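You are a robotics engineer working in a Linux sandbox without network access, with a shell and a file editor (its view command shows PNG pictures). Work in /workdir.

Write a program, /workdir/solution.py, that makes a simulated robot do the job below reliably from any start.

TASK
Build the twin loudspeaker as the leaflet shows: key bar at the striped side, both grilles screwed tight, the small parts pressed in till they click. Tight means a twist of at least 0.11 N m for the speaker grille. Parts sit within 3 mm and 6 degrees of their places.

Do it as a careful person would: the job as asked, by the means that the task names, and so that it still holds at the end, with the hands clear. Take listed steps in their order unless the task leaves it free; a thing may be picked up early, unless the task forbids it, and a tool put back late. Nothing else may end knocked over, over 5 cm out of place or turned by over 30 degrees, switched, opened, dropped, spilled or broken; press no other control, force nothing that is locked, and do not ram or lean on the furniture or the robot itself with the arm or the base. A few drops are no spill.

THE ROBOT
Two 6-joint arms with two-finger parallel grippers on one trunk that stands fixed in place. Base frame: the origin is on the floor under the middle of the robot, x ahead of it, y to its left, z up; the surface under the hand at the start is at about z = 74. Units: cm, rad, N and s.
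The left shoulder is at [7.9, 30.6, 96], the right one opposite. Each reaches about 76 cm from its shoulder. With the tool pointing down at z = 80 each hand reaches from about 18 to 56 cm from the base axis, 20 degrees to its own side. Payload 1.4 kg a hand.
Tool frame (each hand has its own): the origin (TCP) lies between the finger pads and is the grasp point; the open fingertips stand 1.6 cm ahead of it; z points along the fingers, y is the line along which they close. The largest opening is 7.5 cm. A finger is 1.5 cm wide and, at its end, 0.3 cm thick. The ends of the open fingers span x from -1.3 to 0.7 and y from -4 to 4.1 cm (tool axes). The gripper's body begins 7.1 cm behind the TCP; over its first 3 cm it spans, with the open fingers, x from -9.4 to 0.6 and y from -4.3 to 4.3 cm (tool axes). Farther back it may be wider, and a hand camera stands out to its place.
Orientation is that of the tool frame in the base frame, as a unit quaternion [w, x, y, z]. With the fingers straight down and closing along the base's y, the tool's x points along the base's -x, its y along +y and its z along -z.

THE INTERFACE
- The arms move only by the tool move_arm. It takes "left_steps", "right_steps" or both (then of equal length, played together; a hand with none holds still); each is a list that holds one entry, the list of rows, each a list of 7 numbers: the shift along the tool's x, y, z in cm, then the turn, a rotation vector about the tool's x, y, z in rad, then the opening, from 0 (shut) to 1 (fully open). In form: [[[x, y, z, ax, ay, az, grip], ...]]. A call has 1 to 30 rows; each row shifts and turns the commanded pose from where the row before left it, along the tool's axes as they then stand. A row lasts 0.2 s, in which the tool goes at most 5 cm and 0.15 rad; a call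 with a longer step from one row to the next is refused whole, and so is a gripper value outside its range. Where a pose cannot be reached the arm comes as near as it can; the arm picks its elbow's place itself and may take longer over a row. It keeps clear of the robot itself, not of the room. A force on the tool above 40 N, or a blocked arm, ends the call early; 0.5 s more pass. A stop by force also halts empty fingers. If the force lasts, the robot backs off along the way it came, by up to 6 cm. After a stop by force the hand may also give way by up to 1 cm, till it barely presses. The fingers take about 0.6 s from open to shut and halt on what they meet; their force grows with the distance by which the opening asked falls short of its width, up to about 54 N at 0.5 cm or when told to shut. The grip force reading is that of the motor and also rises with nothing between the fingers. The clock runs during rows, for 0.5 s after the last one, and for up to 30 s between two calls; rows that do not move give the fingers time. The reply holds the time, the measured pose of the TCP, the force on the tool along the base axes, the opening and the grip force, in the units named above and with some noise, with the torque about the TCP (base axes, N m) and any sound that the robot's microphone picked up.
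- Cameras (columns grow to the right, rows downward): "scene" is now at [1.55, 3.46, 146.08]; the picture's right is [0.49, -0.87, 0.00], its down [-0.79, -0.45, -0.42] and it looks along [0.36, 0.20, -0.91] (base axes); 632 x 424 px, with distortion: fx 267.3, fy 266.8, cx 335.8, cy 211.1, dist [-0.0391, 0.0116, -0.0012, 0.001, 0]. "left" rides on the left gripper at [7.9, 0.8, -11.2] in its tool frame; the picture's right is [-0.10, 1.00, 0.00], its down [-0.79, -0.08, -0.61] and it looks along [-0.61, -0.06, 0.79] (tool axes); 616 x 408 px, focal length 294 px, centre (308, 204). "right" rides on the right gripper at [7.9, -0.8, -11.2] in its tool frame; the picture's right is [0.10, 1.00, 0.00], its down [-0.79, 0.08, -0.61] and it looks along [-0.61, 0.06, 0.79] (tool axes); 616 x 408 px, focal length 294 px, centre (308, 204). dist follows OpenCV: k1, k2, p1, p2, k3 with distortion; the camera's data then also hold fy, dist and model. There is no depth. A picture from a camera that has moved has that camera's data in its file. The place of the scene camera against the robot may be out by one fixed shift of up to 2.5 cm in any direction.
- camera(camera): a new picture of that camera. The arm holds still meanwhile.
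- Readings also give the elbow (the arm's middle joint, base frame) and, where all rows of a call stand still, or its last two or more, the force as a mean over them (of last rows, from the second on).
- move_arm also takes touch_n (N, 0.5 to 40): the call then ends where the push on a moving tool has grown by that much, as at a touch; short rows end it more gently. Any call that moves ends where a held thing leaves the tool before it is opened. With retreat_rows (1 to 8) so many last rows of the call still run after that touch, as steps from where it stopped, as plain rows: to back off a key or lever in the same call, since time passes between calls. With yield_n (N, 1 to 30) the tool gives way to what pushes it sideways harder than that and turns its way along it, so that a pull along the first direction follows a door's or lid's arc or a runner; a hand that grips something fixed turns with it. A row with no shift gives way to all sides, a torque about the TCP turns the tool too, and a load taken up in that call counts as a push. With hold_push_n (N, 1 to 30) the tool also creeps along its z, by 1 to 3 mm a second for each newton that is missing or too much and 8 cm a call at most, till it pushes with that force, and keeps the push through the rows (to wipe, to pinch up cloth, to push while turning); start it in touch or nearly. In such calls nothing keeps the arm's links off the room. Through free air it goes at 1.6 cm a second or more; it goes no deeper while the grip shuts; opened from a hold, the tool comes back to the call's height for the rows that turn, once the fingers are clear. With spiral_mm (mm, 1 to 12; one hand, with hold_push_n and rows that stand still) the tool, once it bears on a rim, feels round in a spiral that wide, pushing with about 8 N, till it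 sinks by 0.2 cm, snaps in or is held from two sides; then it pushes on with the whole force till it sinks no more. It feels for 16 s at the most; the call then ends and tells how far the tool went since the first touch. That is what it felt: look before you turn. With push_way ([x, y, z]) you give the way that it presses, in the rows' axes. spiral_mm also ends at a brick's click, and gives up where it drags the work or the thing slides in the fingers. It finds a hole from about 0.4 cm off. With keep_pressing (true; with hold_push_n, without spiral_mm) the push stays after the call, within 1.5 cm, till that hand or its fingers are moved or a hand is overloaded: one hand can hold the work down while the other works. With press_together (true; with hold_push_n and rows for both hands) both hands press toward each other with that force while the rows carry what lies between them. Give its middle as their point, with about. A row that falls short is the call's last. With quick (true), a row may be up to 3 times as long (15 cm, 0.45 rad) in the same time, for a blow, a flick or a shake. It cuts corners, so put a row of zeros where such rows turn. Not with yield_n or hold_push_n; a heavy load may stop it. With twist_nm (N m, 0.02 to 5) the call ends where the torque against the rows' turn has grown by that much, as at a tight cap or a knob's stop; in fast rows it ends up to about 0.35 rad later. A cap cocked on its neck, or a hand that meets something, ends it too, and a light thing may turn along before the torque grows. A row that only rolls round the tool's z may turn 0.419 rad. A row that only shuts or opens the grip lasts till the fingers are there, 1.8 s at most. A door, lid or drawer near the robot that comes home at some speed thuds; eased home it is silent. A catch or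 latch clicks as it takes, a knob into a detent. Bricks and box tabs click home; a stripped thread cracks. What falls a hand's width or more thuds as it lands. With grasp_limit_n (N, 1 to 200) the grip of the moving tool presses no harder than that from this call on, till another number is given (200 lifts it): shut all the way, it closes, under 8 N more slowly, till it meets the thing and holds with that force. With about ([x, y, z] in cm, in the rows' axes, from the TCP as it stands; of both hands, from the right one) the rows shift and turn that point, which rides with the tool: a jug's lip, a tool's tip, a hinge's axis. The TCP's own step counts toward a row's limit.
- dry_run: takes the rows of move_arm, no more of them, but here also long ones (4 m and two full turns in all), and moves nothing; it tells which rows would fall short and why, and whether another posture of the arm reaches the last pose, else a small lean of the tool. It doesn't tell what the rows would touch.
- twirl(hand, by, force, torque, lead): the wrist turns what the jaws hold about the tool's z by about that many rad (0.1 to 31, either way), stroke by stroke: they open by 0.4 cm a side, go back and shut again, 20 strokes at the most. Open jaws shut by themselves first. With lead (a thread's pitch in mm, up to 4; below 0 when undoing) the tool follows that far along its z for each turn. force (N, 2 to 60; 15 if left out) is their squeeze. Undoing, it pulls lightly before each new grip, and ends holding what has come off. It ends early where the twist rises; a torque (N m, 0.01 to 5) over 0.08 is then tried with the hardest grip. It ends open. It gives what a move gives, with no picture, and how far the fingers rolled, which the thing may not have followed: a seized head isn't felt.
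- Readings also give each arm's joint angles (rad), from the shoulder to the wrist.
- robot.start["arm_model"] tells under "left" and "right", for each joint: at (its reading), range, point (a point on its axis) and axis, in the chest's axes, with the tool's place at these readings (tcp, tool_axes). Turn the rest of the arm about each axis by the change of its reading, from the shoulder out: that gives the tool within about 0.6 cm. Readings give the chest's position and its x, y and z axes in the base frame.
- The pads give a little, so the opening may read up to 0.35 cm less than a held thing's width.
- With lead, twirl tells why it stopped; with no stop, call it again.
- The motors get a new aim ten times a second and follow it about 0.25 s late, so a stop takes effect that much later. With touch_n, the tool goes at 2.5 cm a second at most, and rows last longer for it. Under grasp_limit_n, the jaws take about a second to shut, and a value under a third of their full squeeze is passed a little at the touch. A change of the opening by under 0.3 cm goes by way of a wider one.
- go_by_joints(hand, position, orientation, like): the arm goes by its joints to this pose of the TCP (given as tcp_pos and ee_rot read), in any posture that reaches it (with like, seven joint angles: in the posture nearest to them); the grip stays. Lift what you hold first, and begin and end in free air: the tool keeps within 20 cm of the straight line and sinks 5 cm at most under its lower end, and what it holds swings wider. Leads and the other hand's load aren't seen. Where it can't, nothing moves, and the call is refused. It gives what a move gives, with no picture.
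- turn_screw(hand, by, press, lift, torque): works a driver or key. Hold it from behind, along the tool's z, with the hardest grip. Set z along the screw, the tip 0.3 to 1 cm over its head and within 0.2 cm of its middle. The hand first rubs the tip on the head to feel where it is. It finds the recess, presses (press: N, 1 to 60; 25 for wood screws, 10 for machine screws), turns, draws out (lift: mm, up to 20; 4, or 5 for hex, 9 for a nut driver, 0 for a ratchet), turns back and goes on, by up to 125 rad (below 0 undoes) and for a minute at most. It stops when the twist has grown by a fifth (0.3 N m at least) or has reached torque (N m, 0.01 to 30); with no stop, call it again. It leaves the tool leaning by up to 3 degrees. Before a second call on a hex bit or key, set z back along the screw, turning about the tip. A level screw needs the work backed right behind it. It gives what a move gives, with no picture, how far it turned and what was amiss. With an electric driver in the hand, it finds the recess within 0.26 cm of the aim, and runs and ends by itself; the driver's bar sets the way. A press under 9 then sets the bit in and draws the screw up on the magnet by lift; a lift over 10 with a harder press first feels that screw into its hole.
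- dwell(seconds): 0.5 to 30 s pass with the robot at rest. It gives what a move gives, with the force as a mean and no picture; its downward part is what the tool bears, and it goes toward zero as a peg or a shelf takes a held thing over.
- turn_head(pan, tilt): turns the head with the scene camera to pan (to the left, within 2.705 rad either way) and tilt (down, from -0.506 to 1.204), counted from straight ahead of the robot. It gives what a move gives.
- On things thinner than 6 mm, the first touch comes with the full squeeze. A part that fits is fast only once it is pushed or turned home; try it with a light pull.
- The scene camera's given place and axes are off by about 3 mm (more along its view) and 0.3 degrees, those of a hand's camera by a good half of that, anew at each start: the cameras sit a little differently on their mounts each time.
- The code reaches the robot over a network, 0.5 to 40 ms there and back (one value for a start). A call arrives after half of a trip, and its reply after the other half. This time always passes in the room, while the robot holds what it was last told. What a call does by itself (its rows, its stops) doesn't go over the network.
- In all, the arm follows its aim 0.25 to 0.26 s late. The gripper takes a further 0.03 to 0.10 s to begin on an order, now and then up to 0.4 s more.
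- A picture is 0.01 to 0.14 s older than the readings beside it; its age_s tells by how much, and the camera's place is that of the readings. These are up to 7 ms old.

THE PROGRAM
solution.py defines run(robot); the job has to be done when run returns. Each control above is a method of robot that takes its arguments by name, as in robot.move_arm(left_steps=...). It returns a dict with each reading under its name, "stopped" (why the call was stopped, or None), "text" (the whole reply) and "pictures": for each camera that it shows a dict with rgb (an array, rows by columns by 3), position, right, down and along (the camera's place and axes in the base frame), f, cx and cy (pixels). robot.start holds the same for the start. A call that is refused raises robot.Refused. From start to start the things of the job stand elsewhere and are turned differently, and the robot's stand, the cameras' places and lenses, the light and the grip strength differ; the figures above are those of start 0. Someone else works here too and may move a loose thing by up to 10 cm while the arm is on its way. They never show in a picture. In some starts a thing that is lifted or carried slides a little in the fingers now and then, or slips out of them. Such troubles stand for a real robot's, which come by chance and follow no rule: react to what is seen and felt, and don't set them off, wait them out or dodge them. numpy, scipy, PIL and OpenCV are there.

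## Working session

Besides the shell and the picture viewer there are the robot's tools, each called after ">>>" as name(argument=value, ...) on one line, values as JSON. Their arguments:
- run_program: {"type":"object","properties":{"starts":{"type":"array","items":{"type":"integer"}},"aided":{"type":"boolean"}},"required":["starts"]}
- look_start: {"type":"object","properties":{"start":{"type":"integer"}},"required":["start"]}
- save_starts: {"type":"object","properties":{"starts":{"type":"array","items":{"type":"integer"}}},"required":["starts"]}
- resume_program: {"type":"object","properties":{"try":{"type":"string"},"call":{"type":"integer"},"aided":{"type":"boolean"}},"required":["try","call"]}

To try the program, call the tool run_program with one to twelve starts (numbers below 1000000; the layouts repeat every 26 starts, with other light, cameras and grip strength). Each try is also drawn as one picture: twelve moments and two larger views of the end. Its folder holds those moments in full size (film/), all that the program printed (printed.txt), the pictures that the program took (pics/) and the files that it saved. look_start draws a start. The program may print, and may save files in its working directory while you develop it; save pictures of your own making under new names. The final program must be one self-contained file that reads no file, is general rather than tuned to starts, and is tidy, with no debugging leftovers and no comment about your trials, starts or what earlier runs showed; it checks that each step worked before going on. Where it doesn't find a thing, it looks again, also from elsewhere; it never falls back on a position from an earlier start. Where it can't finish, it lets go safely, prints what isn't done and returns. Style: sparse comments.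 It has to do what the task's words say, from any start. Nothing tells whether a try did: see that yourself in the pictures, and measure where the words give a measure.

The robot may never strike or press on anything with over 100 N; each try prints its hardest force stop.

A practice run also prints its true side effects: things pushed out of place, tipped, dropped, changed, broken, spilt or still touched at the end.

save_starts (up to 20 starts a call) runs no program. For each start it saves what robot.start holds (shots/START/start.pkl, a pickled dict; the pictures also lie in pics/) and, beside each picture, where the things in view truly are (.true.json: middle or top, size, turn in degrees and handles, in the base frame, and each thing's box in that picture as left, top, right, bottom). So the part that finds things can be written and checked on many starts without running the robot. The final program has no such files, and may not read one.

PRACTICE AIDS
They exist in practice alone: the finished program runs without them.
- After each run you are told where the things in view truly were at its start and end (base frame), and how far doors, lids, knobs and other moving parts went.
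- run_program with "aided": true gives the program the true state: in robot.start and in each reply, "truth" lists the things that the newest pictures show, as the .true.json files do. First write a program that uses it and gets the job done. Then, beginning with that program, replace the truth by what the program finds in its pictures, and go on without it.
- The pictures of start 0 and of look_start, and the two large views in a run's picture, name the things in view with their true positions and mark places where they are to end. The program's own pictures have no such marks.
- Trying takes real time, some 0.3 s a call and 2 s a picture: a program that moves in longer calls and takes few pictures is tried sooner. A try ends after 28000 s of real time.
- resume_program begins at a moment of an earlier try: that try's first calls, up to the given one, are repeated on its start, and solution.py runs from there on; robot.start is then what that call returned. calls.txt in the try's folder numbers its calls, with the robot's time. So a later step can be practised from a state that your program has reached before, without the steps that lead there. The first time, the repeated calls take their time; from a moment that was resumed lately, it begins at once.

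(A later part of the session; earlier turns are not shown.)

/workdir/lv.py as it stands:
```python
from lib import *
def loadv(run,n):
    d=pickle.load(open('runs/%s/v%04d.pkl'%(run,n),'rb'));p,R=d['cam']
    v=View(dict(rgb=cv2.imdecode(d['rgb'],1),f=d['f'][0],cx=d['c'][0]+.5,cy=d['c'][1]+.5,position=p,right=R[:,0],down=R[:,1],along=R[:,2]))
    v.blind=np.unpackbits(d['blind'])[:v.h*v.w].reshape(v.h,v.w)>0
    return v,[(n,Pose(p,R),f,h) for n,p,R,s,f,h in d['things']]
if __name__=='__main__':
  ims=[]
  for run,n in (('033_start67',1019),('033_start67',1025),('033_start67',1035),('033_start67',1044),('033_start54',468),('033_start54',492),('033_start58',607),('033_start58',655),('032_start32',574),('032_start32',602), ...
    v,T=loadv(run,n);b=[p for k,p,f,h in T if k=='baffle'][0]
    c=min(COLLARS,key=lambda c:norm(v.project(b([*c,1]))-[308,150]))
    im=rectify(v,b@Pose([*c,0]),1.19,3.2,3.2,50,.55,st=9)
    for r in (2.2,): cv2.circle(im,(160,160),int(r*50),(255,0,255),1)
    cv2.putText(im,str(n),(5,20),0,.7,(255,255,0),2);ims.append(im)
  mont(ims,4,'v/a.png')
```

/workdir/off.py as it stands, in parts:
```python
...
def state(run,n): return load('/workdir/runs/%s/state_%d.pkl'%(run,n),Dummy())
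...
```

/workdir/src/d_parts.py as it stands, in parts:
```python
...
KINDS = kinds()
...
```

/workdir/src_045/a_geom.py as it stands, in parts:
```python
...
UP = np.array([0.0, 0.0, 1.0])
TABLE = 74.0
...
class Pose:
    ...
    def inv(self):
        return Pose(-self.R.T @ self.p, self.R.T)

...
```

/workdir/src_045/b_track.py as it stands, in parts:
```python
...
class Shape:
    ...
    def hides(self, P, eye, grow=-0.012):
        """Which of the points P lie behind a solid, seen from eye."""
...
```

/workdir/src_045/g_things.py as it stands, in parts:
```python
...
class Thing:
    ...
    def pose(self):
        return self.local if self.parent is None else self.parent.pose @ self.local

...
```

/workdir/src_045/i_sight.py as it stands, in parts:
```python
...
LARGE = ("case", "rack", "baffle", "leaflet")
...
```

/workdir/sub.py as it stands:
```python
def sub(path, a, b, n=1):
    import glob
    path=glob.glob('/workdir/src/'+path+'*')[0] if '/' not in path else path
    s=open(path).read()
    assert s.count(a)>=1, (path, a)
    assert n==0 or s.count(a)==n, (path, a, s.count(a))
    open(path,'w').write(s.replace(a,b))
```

```bash
cd /workdir && cat src/h_*.py src/i_*.py
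```

```text
# ---------------------------------------------------------------- telling things from the table
# Colours are logarithmic and taken against the table's: brightness from and to, red and blue tint,
# the least and most of that tint, and its scatter.

PAINTS = {
    "teal": (-1.3, 0.1, -0.82, 0.32, 0.5, 1.3, 0.09), "navy": (-1.0, -0.1, -0.37, 0.51, 0.6, 1.2, 0.06),
    "blue": (-0.9, 0.15, -0.62, 0.78, 0.6, 1.15, 0.08), "slate": (-1.3, -0.3, -0.08, 0.25, 0.6, 1.2, 0.04),
    "black": (-2.5, -0.6, -0.07, 0.23, 0.3, 1.4, 0.06), "red": (-1.3, -0.15, 0.9, 0.07, 0.3, 1.3, 0.08),
    "orange": (-1.5, 0.05, 0.45, -0.55, 0.4, 1.7, 0.1), "yellow": (-0.8, 0.15, 0.13, -0.93, 0.3, 1.25, 0.08),
    "green": (-1.2, -0.2, -0.75, -0.24, 0.4, 1.4, 0.1), "cream": (-0.5, 0.6, -0.015, 0.08, None, 1.2, 0.017),
    "foam": (-0.55, 0.55, -0.03, 0.14, None, 1.15, 0.02), "white": (-0.4, 0.75, -0.04, 0.18, None, 1.1, 0.02),
    "silver": (-0.6, 0.7, -0.095, 0.215, 0.6, 1.25, 0.04), "steel": (-1.15, 0.45, -0.07, 0.19, 0.0, 1.15, 0.035),
    "mirror": (-0.9, 0.2, -0.08, 0.19, 0.0, 1.15, 0.035), "dim": (-1.6, 0.2, -0.03, 0.1, 0.0, 1.5, 0.3),
    "gold": (-1.2, 0.3, 0.2, -0.55, 0.3, 1.3, 0.08), "mirrored table": (-0.9, 0.45, -0.07, 0.19, 0.0, 0.4, 0.04),
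}
PALE = ("rivet", "white", "knob")


def fill(image, uv, value=1):
    cv2.fillConvexPoly(image, cv2.convexHull(np.rint(np.clip(uv, -3000, 3000) * 8).astype(np.int32)), value, shift=3)
    return image


def grown(mask, by):
    return cv2.dilate(mask.astype(np.uint8), cv2.getStructuringElement(cv2.MORPH_ELLIPSE, (2 * by + 1,) * 2)) > 0


def ramp(x, lo, hi):
    return np.clip((x - lo) / (hi - lo), 0, 1)


def silhouette(view, kind, pose):
    mask = np.zeros((view.h, view.w), np.uint8)
    for P, _ in kind.shape.lumps:
        Q = view.cam.inv(pose(P))
        if Q[:, 2].max() > 1:
            fill(mask, view.lens(Q))
    return mask > 0


class Colours:
    """A view's colours against those of the table around."""

    def __init__(self, view, seed):
        L = np.log(view.soft + 6)
        F = np.dstack([L.mean(2), L[..., 0] - L[..., 1], L[..., 2] - L[..., 1]])
        warm = seed & (F[..., 2] < -0.06) & (np.abs(F[..., 1]) < 0.15)
        usual = np.median(F[warm], 0) if warm.sum() > 300 else np.array([4.8, 0.0, -0.19])
        D, limits = F - usual, (0.08, -0.6, 0.6)
        for _ in range(2):
            bare = (norm(D[..., 1:]) < limits[0]) & (D[..., 0] > limits[1]) & (D[..., 0] < limits[2]) & ~view.blind
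            sums = cv2.resize(np.dstack([F * bare[..., None], bare]).astype(np.float32), None, fx=0.25, fy=0.25,
                              interpolation=cv2.INTER_AREA)
            sums = cv2.GaussianBlur(sums, (0, 0), 3 if view.dist is not None else 7) + 1e-3 * np.r_[usual, 1].astype(np.float32)
            D, limits = F - cv2.resize(sums[..., :3] / sums[..., 3:], F.shape[1::-1]), (0.045, -0.25, 0.1)
        self.D = D
        tint, light = norm(D[..., 1:]), D[..., 0]
        self.fore = np.max([ramp(tint + 0.04 * np.minimum(light, 0), 0.05, 0.1), ramp(-light, 0.8, 1.1),
                            ramp(light, 0.1, 0.22) * ramp(D[..., 2], 0.01, 0.035)], 0)

    def fits(self, paint, window=np.s_[:, :]):
        lo, hi, red, blue, least, most, scatter = PAINTS[paint]
        light, tint, way = self.D[window][..., 0], self.D[window][..., 1:], np.array([red, blue], np.float32)
        share = np.clip(tint @ way / (way @ way), np.clip(1.9 * light, 0, 0.85) if least is None else least, most)
        off = norm(tint - share[..., None] * way) / scatter
        return np.exp(-0.5 * (off ** 2 + ((light - np.clip(light, lo, hi)) / 0.12) ** 2))

    def worth(self, paint, window):
        fit, fore = self.fits(paint, window), self.fore[window]
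        return (fore * (1.25 * fit - 0.25) + (1 - fore) * (0.9 * fit - 1)).astype(np.float32)


class Guess:
    def __init__(self, name, pose, score, share):
        self.name, self.pose, self.rest, self.score, self.share, self.match = name, pose, pose, score, share, 0.0

    @property
    def value(self):
        return self.score * (0.3 + self.match)

    @property
    def support(self):
        return self.match * self.fit.count

    @property
    def centre(self):
        return self.pose(KINDS[self.name].centre)

    def like(self, other):
        x, _, z = (self.pose.R * other.pose.R).sum(0)
        return self.name == other.name and z > 0.9 and (abs(x) > 0.7 or not KINDS[self.name].period)

    def plain(self, share):
        """Whether its colours show, or, as a pale or shiny part may melt into the table, its edges."""
        return self.share > share or self.match > 0.6 and self.share > (-0.25 if self.name in PALE else 0.1)


class Patch:
    """A part of a view in which to try out what stands there."""

    def __init__(self, view, colours, middle, half, hidden):
        self.view, self.colours, self.middle = view, colours, np.asarray(middle, float)
        self.corner = np.rint(self.middle).astype(int) - half
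        self.size = 2 * half + 1
        lo, hi = np.clip(self.corner, 0, [view.w, view.h]), np.clip(self.corner + self.size, 0, [view.w, view.h])
        self.window = np.s_[lo[1]:hi[1], lo[0]:hi[0]]
        self.inner = np.s_[lo[1] - self.corner[1]:hi[1] - self.corner[1], lo[0] - self.corner[0]:hi[0] - self.corner[0]]
        self.open = self.padded(~hidden[self.window])
        self.maps = {}

    @classmethod
    def around(cls, view, hidden, name, pose):
        centre = pose(KINDS[name].centre)
        half = int(1.4 * KINDS[name].radius * view.f[0] / view.cam.inv(centre)[2]) + 8
        return cls(view, view.colours, view.project(centre), half, hidden)

    def padded(self, image):
        out = np.zeros((self.size, self.size), np.float32)
        out[self.inner] = image
        return out

    def worth(self, paint):
        if paint not in self.maps:
            self.maps[paint] = self.padded(self.colours.worth(paint, self.window)) * self.open
        return self.maps[paint]

    def render(self, kind, pose):
        image, paints = np.zeros((self.size, self.size), np.uint8), sorted(kind.paints)
        order = 1 if pose.inv(self.view.cam.p)[2] > kind.centre[2] else -1
        for P, paint in kind.shape.lumps[::order]:
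            uv = self.view.project(pose(P)) - self.corner
            fill(image, uv - 0.4 * unit(uv - uv.mean(0)), paints.index(paint) + 1)
        paints = ["mirrored table" if paint == "mirror" and pose.tilt < 0.3 else paint for paint in paints]
        return [(paint, (image == i + 1).astype(np.float32)) for i, paint in enumerate(paints)]

    def judge(self, name, pose, slide=0):
        """How much of the picture's colour it explains, at its best shift within slide pixels."""
        layers = self.render(KINDS[name], pose)
        inner = np.s_[slide:self.size - slide, slide:self.size - slide]
        total = sum(cv2.matchTemplate(self.worth(paint), mask[inner], cv2.TM_CCORR) for paint, mask in layers)
        v, u = np.unravel_index(total.argmax(), total.shape)
        centre = pose(KINDS[name].centre)
        pose = pose.shifted(self.view.at_height(self.view.project(centre) + [u - slide, v - slide], centre[2]) - centre)
        whole = sum(mask for _, mask in layers)
        seen = (whole[inner] * self.open[v:v + self.size - 2 * slide, u:u + self.size - 2 * slide]).sum()
        guess = Guess(name, pose, total[v, u], total[v, u] / max(seen, 1))
        guess.seen = seen / max(whole.sum(), 1)
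        return guess

    def guesses(self, name, slide, toppled, floor):
        kind, out = KINDS[name], []
        for R in kind.rests[1:] if toppled else kind.rests[:1]:
            level = abs(R[2, 2]) > 0.999
            span = kind.period if level else 2 * PI
            for yaw in np.arange(0, max(span, 0.1), PI / (16 if kind.size > 10 else 8)):
                high = kind.resting(0, 0, R, floor)(kind.centre)[2]
                out.append(self.judge(name, kind.resting(*self.view.at_height(self.middle, high)[:2], rz(yaw) @ R, floor), slide))
        return out

    def turned(self, guess, others, reach):
        """Like refine, for a toppled thing that may lie any way round."""
        def score(pose):
            _, uv, n, w, cue = self.view.outline(KINDS[guess.name].shape, pose, others)
            return self.view.shift_scores(uv, n, w, cue, reach).max() if len(w) > 5 else 0

        poses = [Pose(guess.centre, rz(turn)) @ Pose(-guess.centre) @ guess.rest for turn in np.arange(16) * PI / 8]
        return max((self.refine(Guess(guess.name, pose, 0, 0), others, reach) for pose in sorted(poses, key=score)[-3:]), key=lambda g: g.match)

    def refine(self, guess, others, reach=0):
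        kind = KINDS[guess.name]
        rest = guess.rest.shifted((guess.centre - guess.rest(kind.centre)) * [1, 1, 0])
        lean = 0.002 if abs(rest.R[2, 2]) > 0.9999 else 0.05
        turn = 0.25 if kind.period or lean > 0.01 else 0.01
        info = prior_info([0.5, 0.5, 0.06 + lean, lean, lean, turn])
        if reach:
            fit = seek(self.view, kind.shape, rest, info, reach, others, tries=2)
        else:
            fit = track(self.view, kind.shape, rest, info, others, (5, 4, 3, 2, 1.5, 1.5) if self.size > 60 else (3, 2, 1.5, 1.5))
        guess = self.judge(guess.name, fit.pose)
        guess.match, guess.fit, guess.rest = fit.match, fit, Pose(rest.p, rz(rotv(fit.pose.R @ rest.R.T)[2]) @ rest.R)
        return guess


def identify(view, colours, blob, hidden, names, others=(), topple=True, floor=TABLE):
    """The likeliest thing behind a blob of pixels, with its rivals, or None."""
    v, u = np.nonzero(blob)
    middle = np.array([u.mean(), v.mean()])
    scale = view.f[0] / (view.cam.inv(view.at_height(middle, floor + 1))[2])
    area = len(u) / scale ** 2
    shares = {paint: colours.fits(paint, (v, u)).mean() for paint in PAINTS}
    names = [name for name in names if area > 0.03 * KINDS[name].radius ** 2
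             and max(shares[paint] for paint in KINDS[name].paints) > 0.15]
    if not names:
        return None
    slide = int(min(max(np.ptp(u), np.ptp(v)) / 2, 45) + 3)
    patches = {name: Patch(view, colours, middle, int(1.25 * KINDS[name].radius * scale) + slide + 2, hidden) for name in names}
    best, rests = None, {}
    for toppled in (False, True)[:1 + topple]:
        if best and best.match > 0.7 and best.score > 0.65 * len(u):
            names = [best.name]
        found = sorted((g for name in names for g in patches[name].guesses(name, slide, toppled, floor)), key=lambda g: -g.score)
        rests.update({(g.name, round(g.pose.tilt, 1)): g for g in found[::-1]})
        for rough in found[:8 if toppled else 4]:
            for reach in (0, int(0.6 * scale))[:1 + (topple and not toppled)]:
                if rough.score > max(0.7 * found[0].score, 0.6 * best.score if best else 0) and not (reach and best.match > 0.7):
                    guess = patches[rough.name].refine(rough, others, reach)
                    if best is None or guess.value > best.value * (1.2 if toppled and best.pose.tilt < 0.01 else 1):
                        best = guess
    if topple and area < 4 and not (best and best.share > 0.3 and best.match > 0.6):
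        for key in [key for key in rests if key[0] in PALE]:
            search = Patch.turned if 0.3 < key[1] < 1.45 and key[0] != "knob" and area > 0.25 else Patch.refine
            guess = rests[key] = search(patches[key[0]], rests[key], others, int(0.9 * scale))
            if guess.match > 0.6 and guess.support > max(14, 1.15 * best.support if best and best.share > 0.15 else 0):
                best = guess
    if best:
        best.rivals = [g for g in rests.values() if not g.like(best) and (g.score > 0.5 * best.score or g.match > 0.5)]
    return best


def weigh(looks, guesses):
    """Try guesses on several views. Tells how each does in each view, the best first."""
    trials = [[Patch.around(view, hidden, guess.name, guess.pose).refine(guess, others, 4) for view, hidden, others in looks]
              for guess in guesses]
    return sorted(trials, key=lambda trial: -evidence(trial))


def evidence(trial):
    return sum((g.match - 0.3) * g.fit.count + g.score / 25 for g in trial) + 6 * (trial[0].rest.tilt < 0.01)


# ---------------------------------------------------------------- looking

LARGE = ("case", "rack", "baffle", "leaflet")
SMALL = [name for name in KINDS if name not in LARGE]
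TRUNK = Shape().box(0, 0, 16.8, 43.5, 60, 85.9).drum(6, 30, 6, 85, 100).drum(6, -30, 6, 85, 100)


def blobs(mask, least):
    n, labels, stats, _ = cv2.connectedComponentsWithStats(mask.astype(np.uint8))
    return [labels == i for i in 1 + np.argsort(-stats[1:, 4]) if stats[i, 4] >= least]


def hull_of(mask):
    return cv2.convexHull(cv2.findNonZero(mask.astype(np.uint8)))[:, 0]


class Sight:
    """Keeps the list of things up to date from pictures."""

    def __init__(self, robot):
        self.robot, self.belief = robot, Belief()
        self.arms = [Arm(robot, side, self.belief) for side in SIDES]
        self.head = Head(robot, self.belief)
        self.things, self.table = self.belief.things, None

    def named(self, name):
        return [t for t in self.things if t.name == name]

    def add(self, name, pose, spread):
        return Thing(self.belief, name, pose, spread)

    def forget(self, thing):
        self.things.remove(thing)
        self.belief.release(thing.at)

    def inland(self, P):
        """How far points lie inside the table's edge."""
        way = unit(np.roll(self.table, -1, 0) - self.table)
        off = np.asarray(P)[..., None, :2] - self.table
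        return (way[:, 0] * off[..., 1] - way[:, 1] * off[..., 0]).min(-1)

    def covers(self, view, centre, radius, but=None, among=None):
        """The things that may hide what stands at centre."""
        ray, out = centre - view.cam.p, [(TRUNK, Pose(), 0.3)] * int(view.cam.p[0] < 17)
        for t in self.things if among is None else among:
            pose = t.pose
            d = pose(t.kind.centre) - view.cam.p
            along = np.clip(d @ ray / (ray @ ray), 0, 1)
            if t is not but and norm(d - along * ray) < t.kind.radius + radius:
                near = but is not None and (t is but.parent or t.parent is but or t.parent is but.parent is not None)
                out.append((t.shape, pose, (-0.012 if t.kind.size > 10 else 0.03) if near else 0.12))
        return out

    def observe(self, view, thing, least=0.45):
        fit = thing.sight(view, self.covers(view, thing.centre, thing.kind.radius, thing), least)
        if fit.good:
            thing.accept(view, fit)
        return fit

    def mask_robot(self, view):
        mask = np.zeros((view.h, view.w), np.uint8)
        if view.owner is self.head:
            fill(mask, view.project(np.array([(x, y, 85.9) for x in (2, 16.9) for y in (-43.6, 43.6)])))
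        for arm in self.arms:
            if arm is not view.owner:
                joints, _, tool = chain(arm.side, arm.q + arm.bent(arm.q))
                bones = [joints[0], joints[2], joints[3], joints[4], tool([-3, 0, -7]), tool([5, 0, -10]), tool.p]
                for a, b in zip(bones, bones[1:]):
                    Q = view.cam.inv(np.array([p + 6 * d for p in (a, b) for d in np.r_[np.eye(3), -np.eye(3)]]))
                    if Q[:, 2].min() > 3:
                        fill(mask, view.lens(Q))
        view.blind = view.blind | (mask > 0)

    def on_table(self, view, margin=0.0):
        uv = np.dstack(np.meshgrid(np.arange(0, view.w, 4) + 1.5, np.arange(0, view.h, 4) + 1.5))
        P = view.at_height(uv, TABLE)
        inside = self.inland(P) if self.table is not None else 1 - np.abs((P[..., :2] - [47, 0]) / [17, 35]).max(-1)
        inside[TRUNK.hides(P.reshape(-1, 3), view.cam.p, 0.2).reshape(inside.shape)] = -1
        return (cv2.resize(inside.astype(np.float32), None, fx=4, fy=4)[:view.h, :view.w] > margin) & ~view.blind

    def colours(self, view):
        if view.colours is None:
            self.mask_robot(view)
            view.colours = Colours(view, self.on_table(view))
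        return view.colours

    def find_table(self, view):
        bare = cv2.morphologyEx((self.colours(view).fore < 0.3).astype(np.uint8), cv2.MORPH_OPEN, np.ones((5, 5)))
        top = blobs(bare, 5000)
        if not top:
            raise Trouble("the table isn't in sight")
        P = view.at_height(hull_of(top[0]), TABLE)[:, :2].astype(np.float32)
        self.table = cv2.convexHull(cv2.boxPoints(cv2.minAreaRect(P)))[:, 0].astype(float)

    def find_leaflet(self, view):
        colours = self.colours(view)
        paper = blobs(cv2.morphologyEx((colours.fits("white") * (colours.D[..., 0] > 0.2) * ~view.blind > 0.2).astype(np.uint8),
                                       cv2.MORPH_CLOSE, np.ones((3, 3))), 1500)
        for blob in paper:
            P = view.at_height(hull_of(blob), TABLE)[:, :2]
            foot = P[np.argsort(P[:, 0])][0]
            legs = [(b - a) * np.sign(b[1] - a[1]) for a, b in zip(P, np.roll(P, 1, 0)) if max(a[0], b[0]) < foot[0] + 20]
            if self.inland(foot) > 0 and legs:
                way = unit(max(legs, key=lambda d: d[1]))
                base = flat(0, 0, np.arctan2(-way[0], way[1]))
                Q = P @ base.R[:2, :2]
                front = Q[Q[:, 0] < Q[:, 0].min() + 2]
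                pose = base @ Pose([Q[:, 0].min(), (front[:, 1].min() + front[:, 1].max()) / 2, 0])
                return self.note_down(view, "leaflet", pose, 0.7)

    def note_down(self, view, name, pose, spread):
        """A new thing, tied to the camera that saw it."""
        thing = self.add(name, pose, 3.0)
        if pose.tilt < 0.01:
            thing.local = flat(*pose.p[:2], pose.yaw, pose.p[2] if pose.p[2] > TABLE + 0.35 else TABLE)
        across = np.linalg.svd([pose.p - view.cam.p])[2][1:]
        self.belief.know(across @ thing.expected(view)[0][:3], across @ (pose.p - thing.local.p), [spread, spread])
        view.owner.place_camera(view)
        return thing

    def find_large(self, view):
        colours, area = self.colours(view), self.on_table(view)
        for name, paint in (("case", "teal"), ("rack", "navy"), ("baffle", "slate")):
            hidden = view.blind | self.taken(view, [t for t in self.things if t.name in LARGE and t.name != "leaflet"], 0)
            mask = (colours.fits(paint) > 0.3) & area & ~hidden & ~self.taken(view, self.named("leaflet") * (name != "case"), 0)
            found = [identify(view, colours, blob, hidden, [name], topple=False) for blob in blobs(mask, 400)[:2]]
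            best = max(filter(None, found), key=lambda g: g.value, default=None)
            if best and best.share > 0.3 and not self.named(name):
                self.note_down(view, name, best.pose, 0.25).stir(0, 0.02)

    def taken(self, view, things, margin):
        mask = np.zeros((view.h, view.w), bool)
        for t in things:
            mask |= silhouette(view, t.kind, t.pose)
        return grown(mask, margin) if margin else mask

    def find_small(self, view, known, within, topple=True):
        """Guesses for whatever shows on the table besides the known things."""
        colours = self.colours(view)
        hidden = ~self.on_table(view, 1.9) | self.taken(view, known, 2)
        odd = (colours.fore > 0.5) & ~hidden
        todo, out = blobs(odd, 3), []
        while todo:
            blob = todo.pop(0)
            v, u = np.nonzero(blob)
            spot = view.at_height([u.mean(), v.mean()], TABLE + 1)
            scale = view.f[0] / view.cam.inv(spot)[2]
            if norm(spot - view.cam.p) > within:
                continue
            if topple and len(u) < scale ** 2:
                blob = odd & ~hidden & grown(blob, int(1.3 * scale))
                todo = [b for b in todo if not (b & blob).any()]
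            if not (0.12 if topple else 0.3) < blob.sum() / scale ** 2 < 120:
                continue
            guess = identify(view, colours, blob, hidden, SMALL, self.covers(view, spot, 3, among=known), topple)
            if guess and guess.plain(0.15) and guess.seen > 0.25:
                out.append(guess)
                hidden = hidden | grown(silhouette(view, KINDS[guess.name], guess.pose), 2)
                todo += [b for b in blobs(blob & ~hidden, 3) if b.sum() < blob.sum()]
        return out
```

```bash
cd /workdir && python - <<'E'
from sub import sub
sub('k_', 'sorted(options, key=lambda o: o[0])[:40]:', 'sorted(options, key=lambda o: o[0] + 2 * o[2].pose.tilt)[:40]:')
E
grep -n "rethink\|search\|bearings" runs/046_start4/printed.txt | cut -c1-170 | head -120; cat off.py | head -60
```

```text
1:bearings True 0 38
2:  rethink pad [54.43 67.61] 0 1 m0.79 margin 38 of 97 ['0.79/0.76'] [('pad', 104)]
3:  rethink amplifier [35.55 60.3 ] 0 1 m0.57 margin 153 of 153 ['0.57/0.60'] []
4:  rethink amplifier [35.52 60.35] 0 2 m0.49 margin 138 of 193 ['0.57/0.60', '0.41/0.08'] [('knob', 40)]
5:  rethink knob [34.82 58.84] 41 1 m0.52 margin 4 of 17 ['0.52/0.10'] [('rivet', 89)]
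6:  rethink rivet [34.88 59.29] 0 1 m0.55 margin 3 of 22 ['0.55/0.02'] [('white', 62)]
7:  rethink battery [71.34 51.6 ] 0 1 m0.62 margin 20 of 86 ['0.62/0.49'] [('battery', 180)]
8:  rethink pad [65.24 35.29] 0 1 m0.78 margin 18 of 115 ['0.78/0.87'] [('pad', 77)]
9:  rethink red [38.52 13.13] 0 1 m0.73 margin 8 of 32 ['0.73/0.77'] [('red', 180)]
10:  rethink rivet [43.27 17.99] 0 1 m0.64 margin 11 of 27 ['0.64/0.68'] [('rivet', 88)]
11:  rethink rivet [44.93 12.94] 0 1 m0.64 margin 10 of 24 ['0.64/0.57'] [('rivet', 93)]
12:  rethink driver [28.3   9.95] 0 1 m0.83 margin 129 of 456 ['0.83/0.75'] [('driver', 67)]
13:  rethink red [38.57 13.09] 0 2 m0.71 margin 19 of 64 ['0.73/0.77', '0.69/0.60'] [('red', 64)]
14:  rethink white [41.6  -5.29] 0 1 m0.81 margin 15 of 28 ['0.81/0.57'] [('white', 58)]
15:  rethink rivet [29.64 10.42] 89 1 m0.21 margin -15 of -15 ['0.21/-0.18'] [('red', 59)]
16:  rethink knob [57.01 -1.  ] 42 1 m0.60 margin 0 of 7 ['0.60/0.00'] [('rivet', 67)]
17:  rethink rivet [61.55 -0.9 ] 0 1 m0.76 margin 11 of 28 ['0.76/0.22'] [('rivet', 67)]
18:  rethink tweeter [54.59 -0.03] 74 1 m0.28 margin 0 of 4 ['0.28/0.21'] [('tweeter', 0)]
19:  rethink rivet [54.38  0.07] 69 1 m0.34 margin 0 of 7 ['0.34/0.74'] [('white', 60)]
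20:  rethink battery [50.43 -5.51] 87 1 m0.12 margin 14 of 34 ['0.12/0.70'] [('battery', 0)]
21:  rethink radio [73.71 -4.71] 0 1 m0.63 margin 31 of 51 ['0.63/0.55'] [('radio', 37)]
22:  rethink grille [ 50.62 -25.69] 0 1 m0.87 margin 97 of 198 ['0.87/0.70'] [('grille', 89)]
23:  rethink tube [ 59.86 -30.54] 0 1 m0.53 margin 21 of 44 ['0.53/0.65'] [('tube', 83)]
24:  rethink rivet [ 54.45 -36.4 ] 0 1 m0.69 margin 13 of 29 ['0.69/0.65'] [('rivet', 180)]
25:  rethink tube [ 60.13 -30.82] 0 2 m0.63 margin 79 of 155 ['0.53/0.64', '0.70/0.82'] [('tube', 180)]
26:  rethink tweeter [ 70.84 -18.97] 0 1 m0.73 margin 14 of 46 ['0.73/0.17'] [('tweeter', 175)]
27:  rethink knob [ 34.24 -13.7 ] 0 1 m0.49 margin 6 of 35 ['0.49/0.52'] [('knob', 180)]
28:  rethink rivet [ 42.45 -23.63] 0 1 m0.58 margin 1 of 18 ['0.58/0.05'] [('rivet', 71)]
29:  rethink knob [ 34.17 -13.61] 0 2 m0.63 margin 32 of 81 ['0.49/0.52', '0.76/0.42'] [('tweeter', 164)]
30:  rethink grille [ 40.85 -23.97] 0 1 m0.86 margin 23 of 44 ['0.86/0.43'] [('grille', 93)]
31:  rethink yellow [ 45.99 -12.68] 180 1 m0.84 margin 4 of 21 ['0.84/0.59'] [('yellow', 0)]
32:  rethink driver [27.89 -9.15] 0 1 m0.88 margin 79 of 110 ['0.88/0.56'] [('driver', 68)]
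33:  rethink rivet [ 41.67 -23.85] 0 1 m0.58 margin 6 of 24 ['0.58/0.07'] [('yellow', 180)]
34:  rethink yellow [ 45.91 -12.43] 180 1 m0.81 margin 3 of 17 ['0.81/0.49'] [('yellow', 0)]
35:  rethink white [ 39.7  -23.12] 0 1 m0.56 margin 3 of 16 ['0.56/-0.26'] [('knob', 46)]
36:  rethink grille [ 40.75 -24.04] 0 2 m0.82 margin 9 of 18 ['0.86/0.43', '0.80/-0.34'] [('tweeter', 0)]
37:  rethink yellow [ 45.89 -12.49] 180 2 m0.84 margin 14 of 40 ['0.87/0.59', '0.81/0.49'] [('yellow', 0)]
38:  rethink grille [ 37.08 -18.53] 0 1 m0.85 margin 75 of 236 ['0.85/0.65'] [('grille', 90)]
39:  rethink tweeter [ 41.01 -21.7 ] 0 3 m0.20 margin -42 of -42 ['0.37/0.36', '0.36/-0.17', '0.06/-0.38'] [('grille', 0)]
40:  rethink tweeter [ 36.19 -17.08] 162 1 m0.53 margin 7 of 52 ['0.53/0.59'] [('tweeter', 72)]
41:  rethink driver [27.92 -9.71] 67 1 m0.48 margin 1 of 17 ['0.48/0.27'] [('knob', 0)]
42:  rethink grille [ 37.06 -18.46] 0 2 m0.87 margin 177 of 304 ['0.85/0.65', '0.88/0.06'] [('grille', 92)]
43:  rethink tweeter [ 35.9  -19.17] 162 1 m0.54 margin 5 of 30 ['0.54/0.26'] [('knob', 46)]
44:  rethink tweeter [ 36.28 -16.98] 162 2 m0.54 margin 7 of 62 ['0.54/0.59', '0.55/-0.03'] [('tweeter', 71)]
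45:  rethink grille [ 37.08 -18.44] 0 1 m0.85 margin 59 of 102 ['0.85/0.19'] [('tweeter', 162)]
46:  rethink tweeter [ 36.45 -17.15] 164 3 m0.50 margin 31 of 102 ['0.52/0.58', '0.54/-0.03', '0.45/0.55'] [('tweeter', 70)]
47:  rethink knob [43.8   1.47] 0 1 m0.11 margin 1 of 4 ['0.11/0.13'] [('tweeter', 0)]
48:  rethink tweeter [44.14  3.2 ] 0 1 m0.08 margin 1 of 5 ['0.08/0.15'] [('knob', 0)]
49:  rethink white [57.    2.65] 0 1 m0.44 margin 6 of 10 ['0.44/0.99'] [('driver', 180)]
50:  rethink white [55.42  3.  ] 60 1 m0.60 margin 1 of 4 ['0.60/0.84'] [('rivet', 91)]
51:  rethink white [57.22  2.72] 0 1 m0.50 margin 8 of 11 ['0.50/0.99'] [('knob', 180)]
52:  rethink rivet [50.52  3.71] 0 1 m0.72 margin 6 of 10 ['0.72/0.72'] [('rivet', 70)]
53:  rethink yellow [ 45.74 -12.96] 180 1 m0.81 margin 5 of 22 ['0.81/0.45'] [('white', 180)]
54:  rethink white [70.16  1.95] 91 1 m0.50 margin 0 of 3 ['0.50/0.43'] [('rivet', 91)]
55:  rethink yellow [ 45.85 -12.92] 180 2 m0.81 margin 9 of 42 ['0.82/0.45', '0.80/0.43'] [('white', 180)]
56:  rethink knob [54.    0.33] 41 1 m0.80 margin 12 of 19 ['0.80/-0.23'] [('white', 0)]
57:  rethink white [70.95  2.29] 88 2 m0.38 margin 1 of 4 ['0.49/0.43', '0.34/0.00'] [('rivet', 89)]
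58:  rethink yellow [ 45.79 -12.77] 180 1 m0.77 margin 5 of 41 ['0.77/0.62'] [('yellow', 98)]
59:  rethink yellow [ 45.78 -12.78] 180 2 m0.78 margin 12 of 73 ['0.77/0.62', '0.78/0.62'] [('yellow', 95)]
60:  rethink rivet [29.12 -9.57] 67 1 m0.62 margin 6 of 6 ['0.62/0.04'] []
61:  rethink rivet [52.47  0.26] 90 1 m0.36 margin 6 of 6 ['0.36/0.89'] [('yellow', 90)]
62:  rethink tweeter [ 70.72 -18.74] 0 1 m0.60 margin 18 of 30 ['0.60/0.15'] [('tweeter', 168)]
63:  rethink tweeter [ 70.74 -18.72] 0 2 m0.64 margin 35 of 57 ['0.60/0.15', '0.68/0.20'] [('tweeter', 172)]
69:  rethink radio [67.86 -6.19] 37 1 m0.46 margin 16 of 24 ['0.46/0.60'] [('rivet', 73)]
70:  rethink radio [67.87 -5.99] 36 2 m0.54 margin 9 of 54 ['0.46/0.59', '0.62/0.56'] [('radio', 37)]
71:  rethink radio [68.07 -6.1 ] 36 3 m0.51 margin 31 of 73 ['0.46/0.60', '0.62/0.57', '0.44/0.39'] [('radio', 37)]
108:  rethink battery [65.99 49.96] 0 1 m0.74 margin 39 of 197 ['0.74/0.55'] [('battery', 180)]
109:  rethink battery [65.82 49.94] 0 2 m0.68 margin 61 of 346 ['0.74/0.55', '0.61/0.51'] [('battery', 180)]
from lv import *
exec(open('dev/dbg.py').read())
class Dummy:
    n=0;Refused=Exception
def state(run,n): return load('/workdir/runs/%s/state_%d.pkl'%(run,n),Dummy())
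class Still:
    def place_camera(s,v): pass
def wview(W,run,n):
    v,T=loadv(run,n);v.owner=W.arms[0] if pickle.load(open('runs/%s/v%04d.pkl'%(run,n),'rb'))['side']=='left' else W.arms[1]
    W.mask_robot=lambda view:None
    return v,T
import json
def pic(run,name):
    d=json.load(open('runs/%s/pics/%s.json'%(run,name)));d['rgb']=cv2.imread('runs/%s/pics/%s.png'%(run,name))[...,::-1];return d
rawview=_view;Arm.view=_view
```

```bash
cd /workdir && cat dev/dbg.py; ls runs/046_start4 | head -30; cat src/g_*.py
```

```text
import pickle,time,traceback,os
np.set_printoptions(precision=2,suppress=True,linewidth=190)
say=print
NAME={'push rivet':'rivet','speaker grille':'grille','speaker driver':'driver','bass tube':'tube','radio module':'radio','amplifier board':'amplifier','tweeter':'tweeter','red button':'red','yellow button':'yellow','white button':'white','damping pad':'pad','battery pack':'battery','speaker case':'case','baffle plate':'baffle','volume knob':'knob'}
class Spy:
    def __init__(s,robot,n=0): s.r=robot;s.n=n;s.start=robot.start;s.Refused=robot.Refused;s.log=[];s.truth=robot.start.get('truth',[]);s.W=None
    def __getattr__(s,k):
        f=getattr(s.r,k)
        def g(**kw):
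            flush();s.n+=1;r=f(**kw)
            if 'truth' in r: s.truth=r['truth']
            if k!='camera':
                lines=[l for l in r['text'].split('\n') if l.strip() and not l.startswith(('clock','left_','right_','chest','head pan','truth','stops so far')) and 'joints allow' not in l]
                if lines: print('  #%d'%s.n,k,' | '.join(lines)[:400])
                s.log.append((s.n,k,{a:b for a,b in kw.items() if 'steps' not in a},{a:b for a,b in r.items() if a not in('pictures','text','truth')}))
            return r
        return g
    def __getstate__(s): return {'n':s.n}
    def __setstate__(s,d): s.__dict__.update(d)
VIEWS=[];AIMS=[]
_view=Arm.view
def _v(self,pic=None):
    flush();v=_view(self,pic);VIEWS.append((self.robot.n,v,self.belief));return v
Arm.view=_v
_play=Arm.play
def _p(self,path,*a,**k):
    flush();ok=_play(self,path,*a,**k);AIMS.append((self.robot.n,self.side,ok,self.aim.copy(),self.q.copy(),self.bias.copy(),self.force.copy(),np.array(self.reply[self.side+'_ft_torque'])));return ok
Arm.play=_p
_rs=Arm.resync
def _r(self,q):
    a=self.q.copy();_rs(self,q);AIMS.append((self.robot.n,self.side,2,self.aim.copy(),self.q.copy(),self.bias.copy(),self.force.copy(),np.array(self.reply[self.side+'_ft_torque'])))
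Arm.resync=_r
def flush():
    while VIEWS:
        n,v,B=VIEWS.pop();k=1.5
        pickle.dump(dict(cam=(v.cam.p,v.cam.R),blind=np.packbits(v.blind),rgb=cv2.imencode('.png',v.rgb)[1],f=v.f,c=v.c,dist=v.dist,side=getattr(v.owner,'side','head'),
            things=[(t.name,t.pose.p,t.pose.R,t.sure,t.fitted,isinstance(t.parent,Arm)) for t in B.things]),open('v%04d.pkl'%n,'wb'))
        im=cv2.resize((255*(v.rgb/255.)**.75).astype(np.uint8),None,fx=k,fy=k,interpolation=cv2.INTER_CUBIC)
        for t in B.things:
            if t.name=='leaflet' or norm(t.centre-v.cam.p)>42: continue
            for u in v.outline(t.shape,t.pose,[(o.shape,o.pose,-.012) for o in B.things if o is not t and o.name in('case','baffle') and norm(o.centre-t.centre)<25])[1][::2]:
                cv2.circle(im,tuple(np.rint(((u+.5)*k-.5)*8).astype(int)),5,(255,0,255) if t.sure else (255,140,0),-1,cv2.LINE_AA,3)
        im=im[:450][::-1,::-1].copy();cv2.putText(im,str(n),(5,20),0,.7,(255,255,0),2)
        cv2.imwrite('o%04d.jpg'%n,im[...,::-1],[1,88])
def compare(W,truth,names=None):
    out=[]
    for t in truth:
        n=NAME.get(t['name'],t['name']);c=[u for u in W.things if u.name==n]
        if names and n not in names: continue
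        if not c: out.append(n+' none');continue
        def mid(u): H=u.kind.hull;return u.pose((H.min(0)+H.max(0))/2)
        u=min(c,key=lambda u:norm(mid(u)-t['centre']));per=u.kind.period
        out.append('%s %s%s'%(n[:4],np.round((mid(u)-t['centre'])*10).astype(int),' %.0f'%np.degrees(wrap(u.pose.yaw-np.radians(t['yaw']),per)) if per else ''))
    return '; '.join(out)
import io
class Pk(pickle.Pickler):
    def persistent_id(s,o):
        if isinstance(o,Spy): return ('robot',)
        if isinstance(o,Kind): return ('kind',[k for k in KINDS if KINDS[k] is o][0])
        if isinstance(o,Shape): return ('seated',[k for k in SEATED if SEATED[k] is o][0]) if any(o is s for s in SEATED.values()) else ('shape',[k for k in KINDS if KINDS[k].shape is o][0])
        if isinstance(o,type) and o.__name__ in globals() and globals()[o.__name__] is o and o.__module__ not in('scipy.spatial.transform._rotation',): return ('class',o.__name__)
        if isinstance(o,dict) and 'pictures' in o: return ('reply',{k:v for k,v in o.items() if k not in('pictures','truth')})
def load(path,robot):
    class Up(pickle.Unpickler):
        def persistent_load(s,p):
            return robot if p[0]=='robot' else KINDS[p[1]] if p[0]=='kind' else SEATED[(p+('baffle',))[1]] if p[0]=='seated' else KINDS[p[1]].shape if p[0]=='shape' else globals()[p[1]] if p[0]=='class' else p[1]
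    robot.n=int(path.split('_')[-1][:-4]);W=Up(open(path,'rb')).load()
    if int(path.split('runs/')[1][:3])<35:
        for a in W.arms: a.told=[]
    for a in W.arms: a.__dict__.setdefault('adrift',False);a.__dict__.setdefault('hold',None);a.__dict__.setdefault('clicks',0);a.__dict__.setdefault('drag',np.zeros(6))
    W.__dict__.setdefault('failed_grips',[]);W.__dict__.setdefault('wary',True)
    for t in W.things:
        for k,v in dict(lead=0.,home=t.local,turned=0.,twists=[],looks=[],guesses=[]).items(): t.__dict__.setdefault(k,v)
    for t in W.things: t.__dict__.setdefault('clicked',False);t.__dict__.setdefault('astray',False)
    W.__dict__.setdefault('unseen',np.full(len(CELLS),.2));W.arms[0].body,W.arms[0].room=body_points('left');W.arms[1].body,W.arms[1].room=body_points('right')
    return W
def save(W,tag):
    flush();r=W.robot
    for t in W.things: t.looks,t.guesses=[],[]
    pickle.dump(AIMS,open('aims.pkl','wb'));Pk(open('state_%d.pkl'%r.n,'wb')).dump(W);print('== state',tag,'after call',r.n,'real %.0f s, cpu %.0f'%(time.time()-T0,time.process_time()))
T0=time.time()
aims.pkl
calls.txt
film
film.png
o0000.jpg
o0012.jpg
o0014.jpg
o0016.jpg
o0018.jpg
o0020.jpg
o0022.jpg
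o0026.jpg
o0028.jpg
o0030.jpg
o0032.jpg
o0034.jpg
o0036.jpg
o0040.jpg
o0042.jpg
o0044.jpg
o0046.jpg
o0048.jpg
o0050.jpg
o0052.jpg
o0054.jpg
o0059.jpg
o0061.jpg
o0063.jpg
o0065.jpg
o0067.jpg


# ---------------------------------------------------------------- the head and the things

class Head:
    def __init__(self, robot, belief):
        self.robot, self.belief = robot, belief
        self.at = belief.block([1.2, 1.2, 1.2, 0.006, 0.006, 0.006])

    def view(self, pic=None):
        view = View(pic or self.robot.camera(camera="scene")["pictures"]["scene"])
        view.owner = self
        self.place_camera(view)
        return view

    def place_camera(self, view):
        view.cam, view.errors = view.told.nudged(self.belief.x[self.at]), (self.at, np.eye(6))


def lineage(thing):
    return lineage(thing.parent) + [thing] if isinstance(thing.parent, Thing) else [thing]


class Thing:
    """Its pose is kept against its parent: the room, a hand or another thing."""

    def __init__(self, belief, name, pose, spread):
        self.belief, self.name, self.kind = belief, name, KINDS[name]
        self.shape, self.sure, self.fitted, self.clicked, self.astray = self.kind.shape, False, False, False, False
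        self.at, self.lead, self.home, self.turned, self.twists = belief.block(np.ones(6)), 0.0, None, 0.0, []
        self.looks, self.guesses = [], []
        self.put(pose, spread)
        belief.things.append(self)

    def __repr__(self):
        return "%s at %.1f, %.1f" % (self.name, *self.centre[:2])

    def put(self, pose, spread, turn=None):
        self.parent, self.local = None, pose
        lean = 0.001 if pose.tilt < 0.01 else 0.04
        turn = turn or min(spread / self.kind.radius, 0.15) * (1 if self.kind.period or lean > 0.01 else 0.05)
        self.belief.reset(self.at, [spread, spread, 0.01 + lean, lean, lean, turn])

    def stir(self, shift, turn, rise=0.0, lean=0.0):
        self.belief.loosen(self.at, [shift, shift, rise, lean, lean, turn])

    @property
    def pose(self):
        return self.local if self.parent is None else self.parent.pose @ self.local

    @property
    def centre(self):
        return self.pose(self.kind.centre)

    def errors(self):
        if self.parent is None:
            return self.belief.rows((self.at, np.eye(6)))
        base = self.parent.pose
        return self.belief.rows((self.at, np.kron(np.eye(2), base.R))) \
            + carried(base.p, base(self.local.p)) @ self.parent.errors()

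    def attach(self, parent):
        pose, G = self.pose, self.errors()
        if parent is not None:
            base = parent.pose
            G = np.kron(np.eye(2), base.R.T) @ (G - carried(base.p, pose.p) @ parent.errors())
            pose = base.inv @ pose
        self.belief.redefine(self.at, G)
        self.parent, self.local = parent, pose

    def expected(self, view):
        """How the thing's apparent pose hangs on the belief, and its covariance."""
        at, A = view.errors
        p = self.pose.p
        G = self.errors() - self.belief.rows((at, carried(view.cam.p, p) @ A))
        ray = p - view.cam.p
        S = self.belief.spread(G) + np.diag(np.square([0.012] * 3 + [0.0012 + 0.025 / self.kind.size ** 2] * 3))
        blur = 0.0012 if self.name in LARGE else (0.003 if self.kind.size > 4.5 else 0.005) * (1 + isinstance(self.parent, Arm))
        S[:3, :3] += np.outer(ray, ray) * (blur * norm(ray) / self.kind.size) ** 2
        return G, S

    def sight(self, view, others=(), least=0.45):
        """Find it in a view near where it is expected."""
        G, S = self.expected(view)
        pose, size = self.pose, self.kind.size
        across = np.linalg.svd([pose.p - view.cam.p])[2][1:]
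        reach = 3 * np.sqrt(np.linalg.eigvalsh(across @ S[:3, :3] @ across.T)[-1]) * view.f[0] / norm(pose.p - view.cam.p)
        info = np.linalg.inv(S)
        if reach < 3.5:
            fit = track(view, self.shape, pose, info, others, (3, 2, 1.5, 1.5))
        else:
            steps = min(int(2 * np.sqrt(S[5, 5]) * size / 1.2), 12)
            turns = np.outer(np.arange(-steps, steps + 1), [0, 0, 0, 0, 0, 1.2 / size])
            fit = seek(view, self.shape, pose, info, min(reach, 70), others, turns)
        if self.name in LARGE and view.dist is None:
            least = max(least, 0.62 if reach > 12 else 0.54)
            if reach > 6 and fit.match < 0.68 and fit.count > 100:
                nudges = np.random.default_rng(0).multivariate_normal(np.zeros(6), 1.5 * S, 20)
                nudges[:, :3] -= nudges[:, :3] @ across.T @ across
                fit = max(fit, seek(view, self.shape, pose, info, min(reach, 70), others, nudges, tries=5), key=lambda f: f.match)
        change = fit.pose.minus(pose)
        fit.surprise = change @ np.linalg.solve(S, change)
        fit.good = fit.match > least and fit.surprise < 40 and fit.count > (25 if self.name in LARGE and reach > 3.5 else 5)
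        return fit

    def accept(self, view, fit):
        G, S = self.expected(view)
        self.belief.learn(G, S, fit.pose.minus(self.pose), fit.info)
        view.owner.place_camera(view)
```

```bash
cd /workdir && cat > s1.py <<'E'
from off import *
import glob,re
run='046_start4'
n=min(int(f.split('_')[-1][:-4]) for f in glob.glob('runs/%s/state_*.pkl'%run))
W=state(run,n)
print(n,[(t,round(np.degrees(t.pose.yaw))) for t in W.things if t.name in LARGE])
for l in open('runs/%s/printed.txt'%run).read().split('\n')[:63]:
    m=re.match(r'\s+rethink (\w+) \[\s*(\S+)\s+(\S+)\s*\]',l)
    if m:
        name=m[1];p=np.array([float(m[2]),float(m[3]),TABLE])
        b=[t.name for t in W.things if t.kind.radius>1.3*KINDS[name].radius and t.name!='leaflet' and t.shape.hides(t.pose.inv(p[None]+0.02*UP),t.pose.inv(p+30*UP),0.3).any()]
        print(name,p[:2],b,l.split('margin')[1][:12])
print({k:round(K.radius,1) for k,K in KINDS.items()})
E
python s1.py; grep -n "def hides" -A22 src/a_geom.py src/b_track.py src/d_parts.py | cut -d- -f3- | head -40
```

```text
149 [(leaflet at 83.2, 23.0, -6), (case at 54.6, 13.9, 97), (rack at 53.9, -10.1, 89), (baffle at 45.7, 40.2, -17)]
pad [54.43 67.61] []  38 of 97 ['
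amplifier [35.55 60.3 ] []  153 of 153 
amplifier [35.52 60.35] []  138 of 193 
knob [34.82 58.84] ['amplifier']  4 of 17 ['0
rivet [34.88 59.29] ['amplifier']  3 of 22 ['0
battery [71.34 51.6 ] []  20 of 86 ['
pad [65.24 35.29] []  18 of 115 [
red [38.52 13.13] []  8 of 32 ['0
rivet [43.27 17.99] []  11 of 27 ['
rivet [44.93 12.94] []  10 of 24 ['
driver [28.3   9.95] []  129 of 456 
red [38.57 13.09] []  19 of 64 ['
white [41.6  -5.29] []  15 of 28 ['
rivet [29.64 10.42] ['driver']  -15 of -15 
knob [57.01 -1.  ] ['rack']  0 of 7 ['0.
rivet [61.55 -0.9 ] []  11 of 28 ['
tweeter [54.59 -0.03] ['rack']  0 of 4 ['0.
rivet [54.38  0.07] ['rack']  0 of 7 ['0.
battery [50.43 -5.51] ['rack']  14 of 34 ['
radio [73.71 -4.71] []  31 of 51 ['
grille [ 50.62 -25.69] []  97 of 198 [
tube [ 59.86 -30.54] []  21 of 44 ['
rivet [ 54.45 -36.4 ] []  13 of 29 ['
tube [ 60.13 -30.82] []  79 of 155 [
tweeter [ 70.84 -18.97] []  14 of 46 ['
knob [ 34.24 -13.7 ] []  6 of 35 ['0
rivet [ 42.45 -23.63] []  1 of 18 ['0
knob [ 34.17 -13.61] []  32 of 81 ['
grille [ 40.85 -23.97] []  23 of 44 ['
yellow [ 45.99 -12.68] []  4 of 21 ['0
driver [27.89 -9.15] []  79 of 110 [
rivet [ 41.67 -23.85] []  6 of 24 ['0
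yellow [ 45.91 -12.43] []  3 of 17 ['0
white [ 39.7  -23.12] []  3 of 16 ['0
grille [ 40.75 -24.04] []  9 of 18 ['0
yellow [ 45.89 -12.49] []  14 of 40 ['
grille [ 37.08 -18.53] []  75 of 236 [
tweeter [ 41.01 -21.7 ] []  -42 of -42 
tweeter [ 36.19 -17.08] ['grille']  7 of 52 ['0
driver [27.92 -9.71] []  1 of 17 ['0
grille [ 37.06 -18.46] []  177 of 304 
tweeter [ 35.9  -19.17] ['grille']  5 of 30 ['0
tweeter [ 36.28 -16.98] ['grille']  7 of 62 ['0
grille [ 37.08 -18.44] []  59 of 102 [
tweeter [ 36.45 -17.15] ['grille']  31 of 102 [
knob [43.8   1.47] []  1 of 4 ['0.
tweeter [44.14  3.2 ] []  1 of 5 ['0.
white [57.    2.65] ['case']  6 of 10 ['0
white [55.42  3.  ] ['case']  1 of 4 ['0.
white [57.22  2.72] ['case']  8 of 11 ['0
rivet [50.52  3.71] ['case']  6 of 10 ['0
yellow [ 45.74 -12.96] []  5 of 22 ['0
white [70.16  1.95] []  0 of 3 ['0.
yellow [ 45.85 -12.92] []  9 of 42 ['0
knob [54.    0.33] []  12 of 19 ['
white [70.95  2.29] []  1 of 4 ['0.
yellow [ 45.79 -12.77] []  5 of 41 ['0
yellow [ 45.78 -12.78] []  12 of 73 ['
rivet [29.12 -9.57] ['driver']  6 of 6 ['0.
rivet [52.47  0.26] []  6 of 6 ['0.
tweeter [ 70.72 -18.74] []  18 of 30 ['
tweeter [ 70.74 -18.72] []  35 of 57 ['
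{'case': np.float64(13.3), 'rack': np.float64(11.0), 'leaflet': np.float64(27.9), 'baffle': np.float64(12.5), 'pad': np.float64(2.9), 'battery': np.float64(3.8), 'amplifier': np.float64(4.3), 'radio': np.float64(1.6), 'rivet': np.float64(1.4), 'driver': np.float64(2.5), 'grille': np.float64(3.0), 'tube': np.float64(2.1), 'tweeter': np.float64(1.5), 'knob': np.float64(1.4), 'yellow': np.float64(1.1), 'white': np.float64(1.1), 'red': np.float64(1.1)}

        """Which of the points P lie behind a solid, seen from eye."""
        D = eye - P
        D = np.where(np.abs(D) < 1e-9, 1e-9, D)
        out = np.zeros(len(P), bool)

        def inside(t, x, y, r):
            return np.hypot(P[:, 0] + t * D[:, 0] - x, P[:, 1] + t * D[:, 1] - y) < r

        for lo, hi, holes in self.boxes:
            a, b = (lo - grow - P) / D, (hi + grow - P) / D
            t0, t1 = np.maximum(np.minimum(a, b).max(1), 0), np.minimum(np.maximum(a, b).min(1), 1)
            hit = t0 < t1
            for x, y, r in holes:
                hit &= ~(inside(t0, x, y, r - grow) & inside(t1, x, y, r - grow))
            out |= hit
        dd = D[:, 0] ** 2 + D[:, 1] ** 2
        for x, y, r, z0, z1, bore in self.drums:
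            ox, oy = P[:, 0] - x, P[:, 1] - y
            mid = -(ox * D[:, 0] + oy * D[:, 1]) / dd
            half = np.sqrt(np.maximum(mid ** 2 - (ox ** 2 + oy ** 2 - (r + grow) ** 2) / dd, 0))
            a, b = (z0 - grow - P[:, 2]) / D[:, 2], (z1 + grow - P[:, 2]) / D[:, 2]
            t0 = np.maximum(np.maximum(mid - half, np.minimum(a, b)), 0)
```

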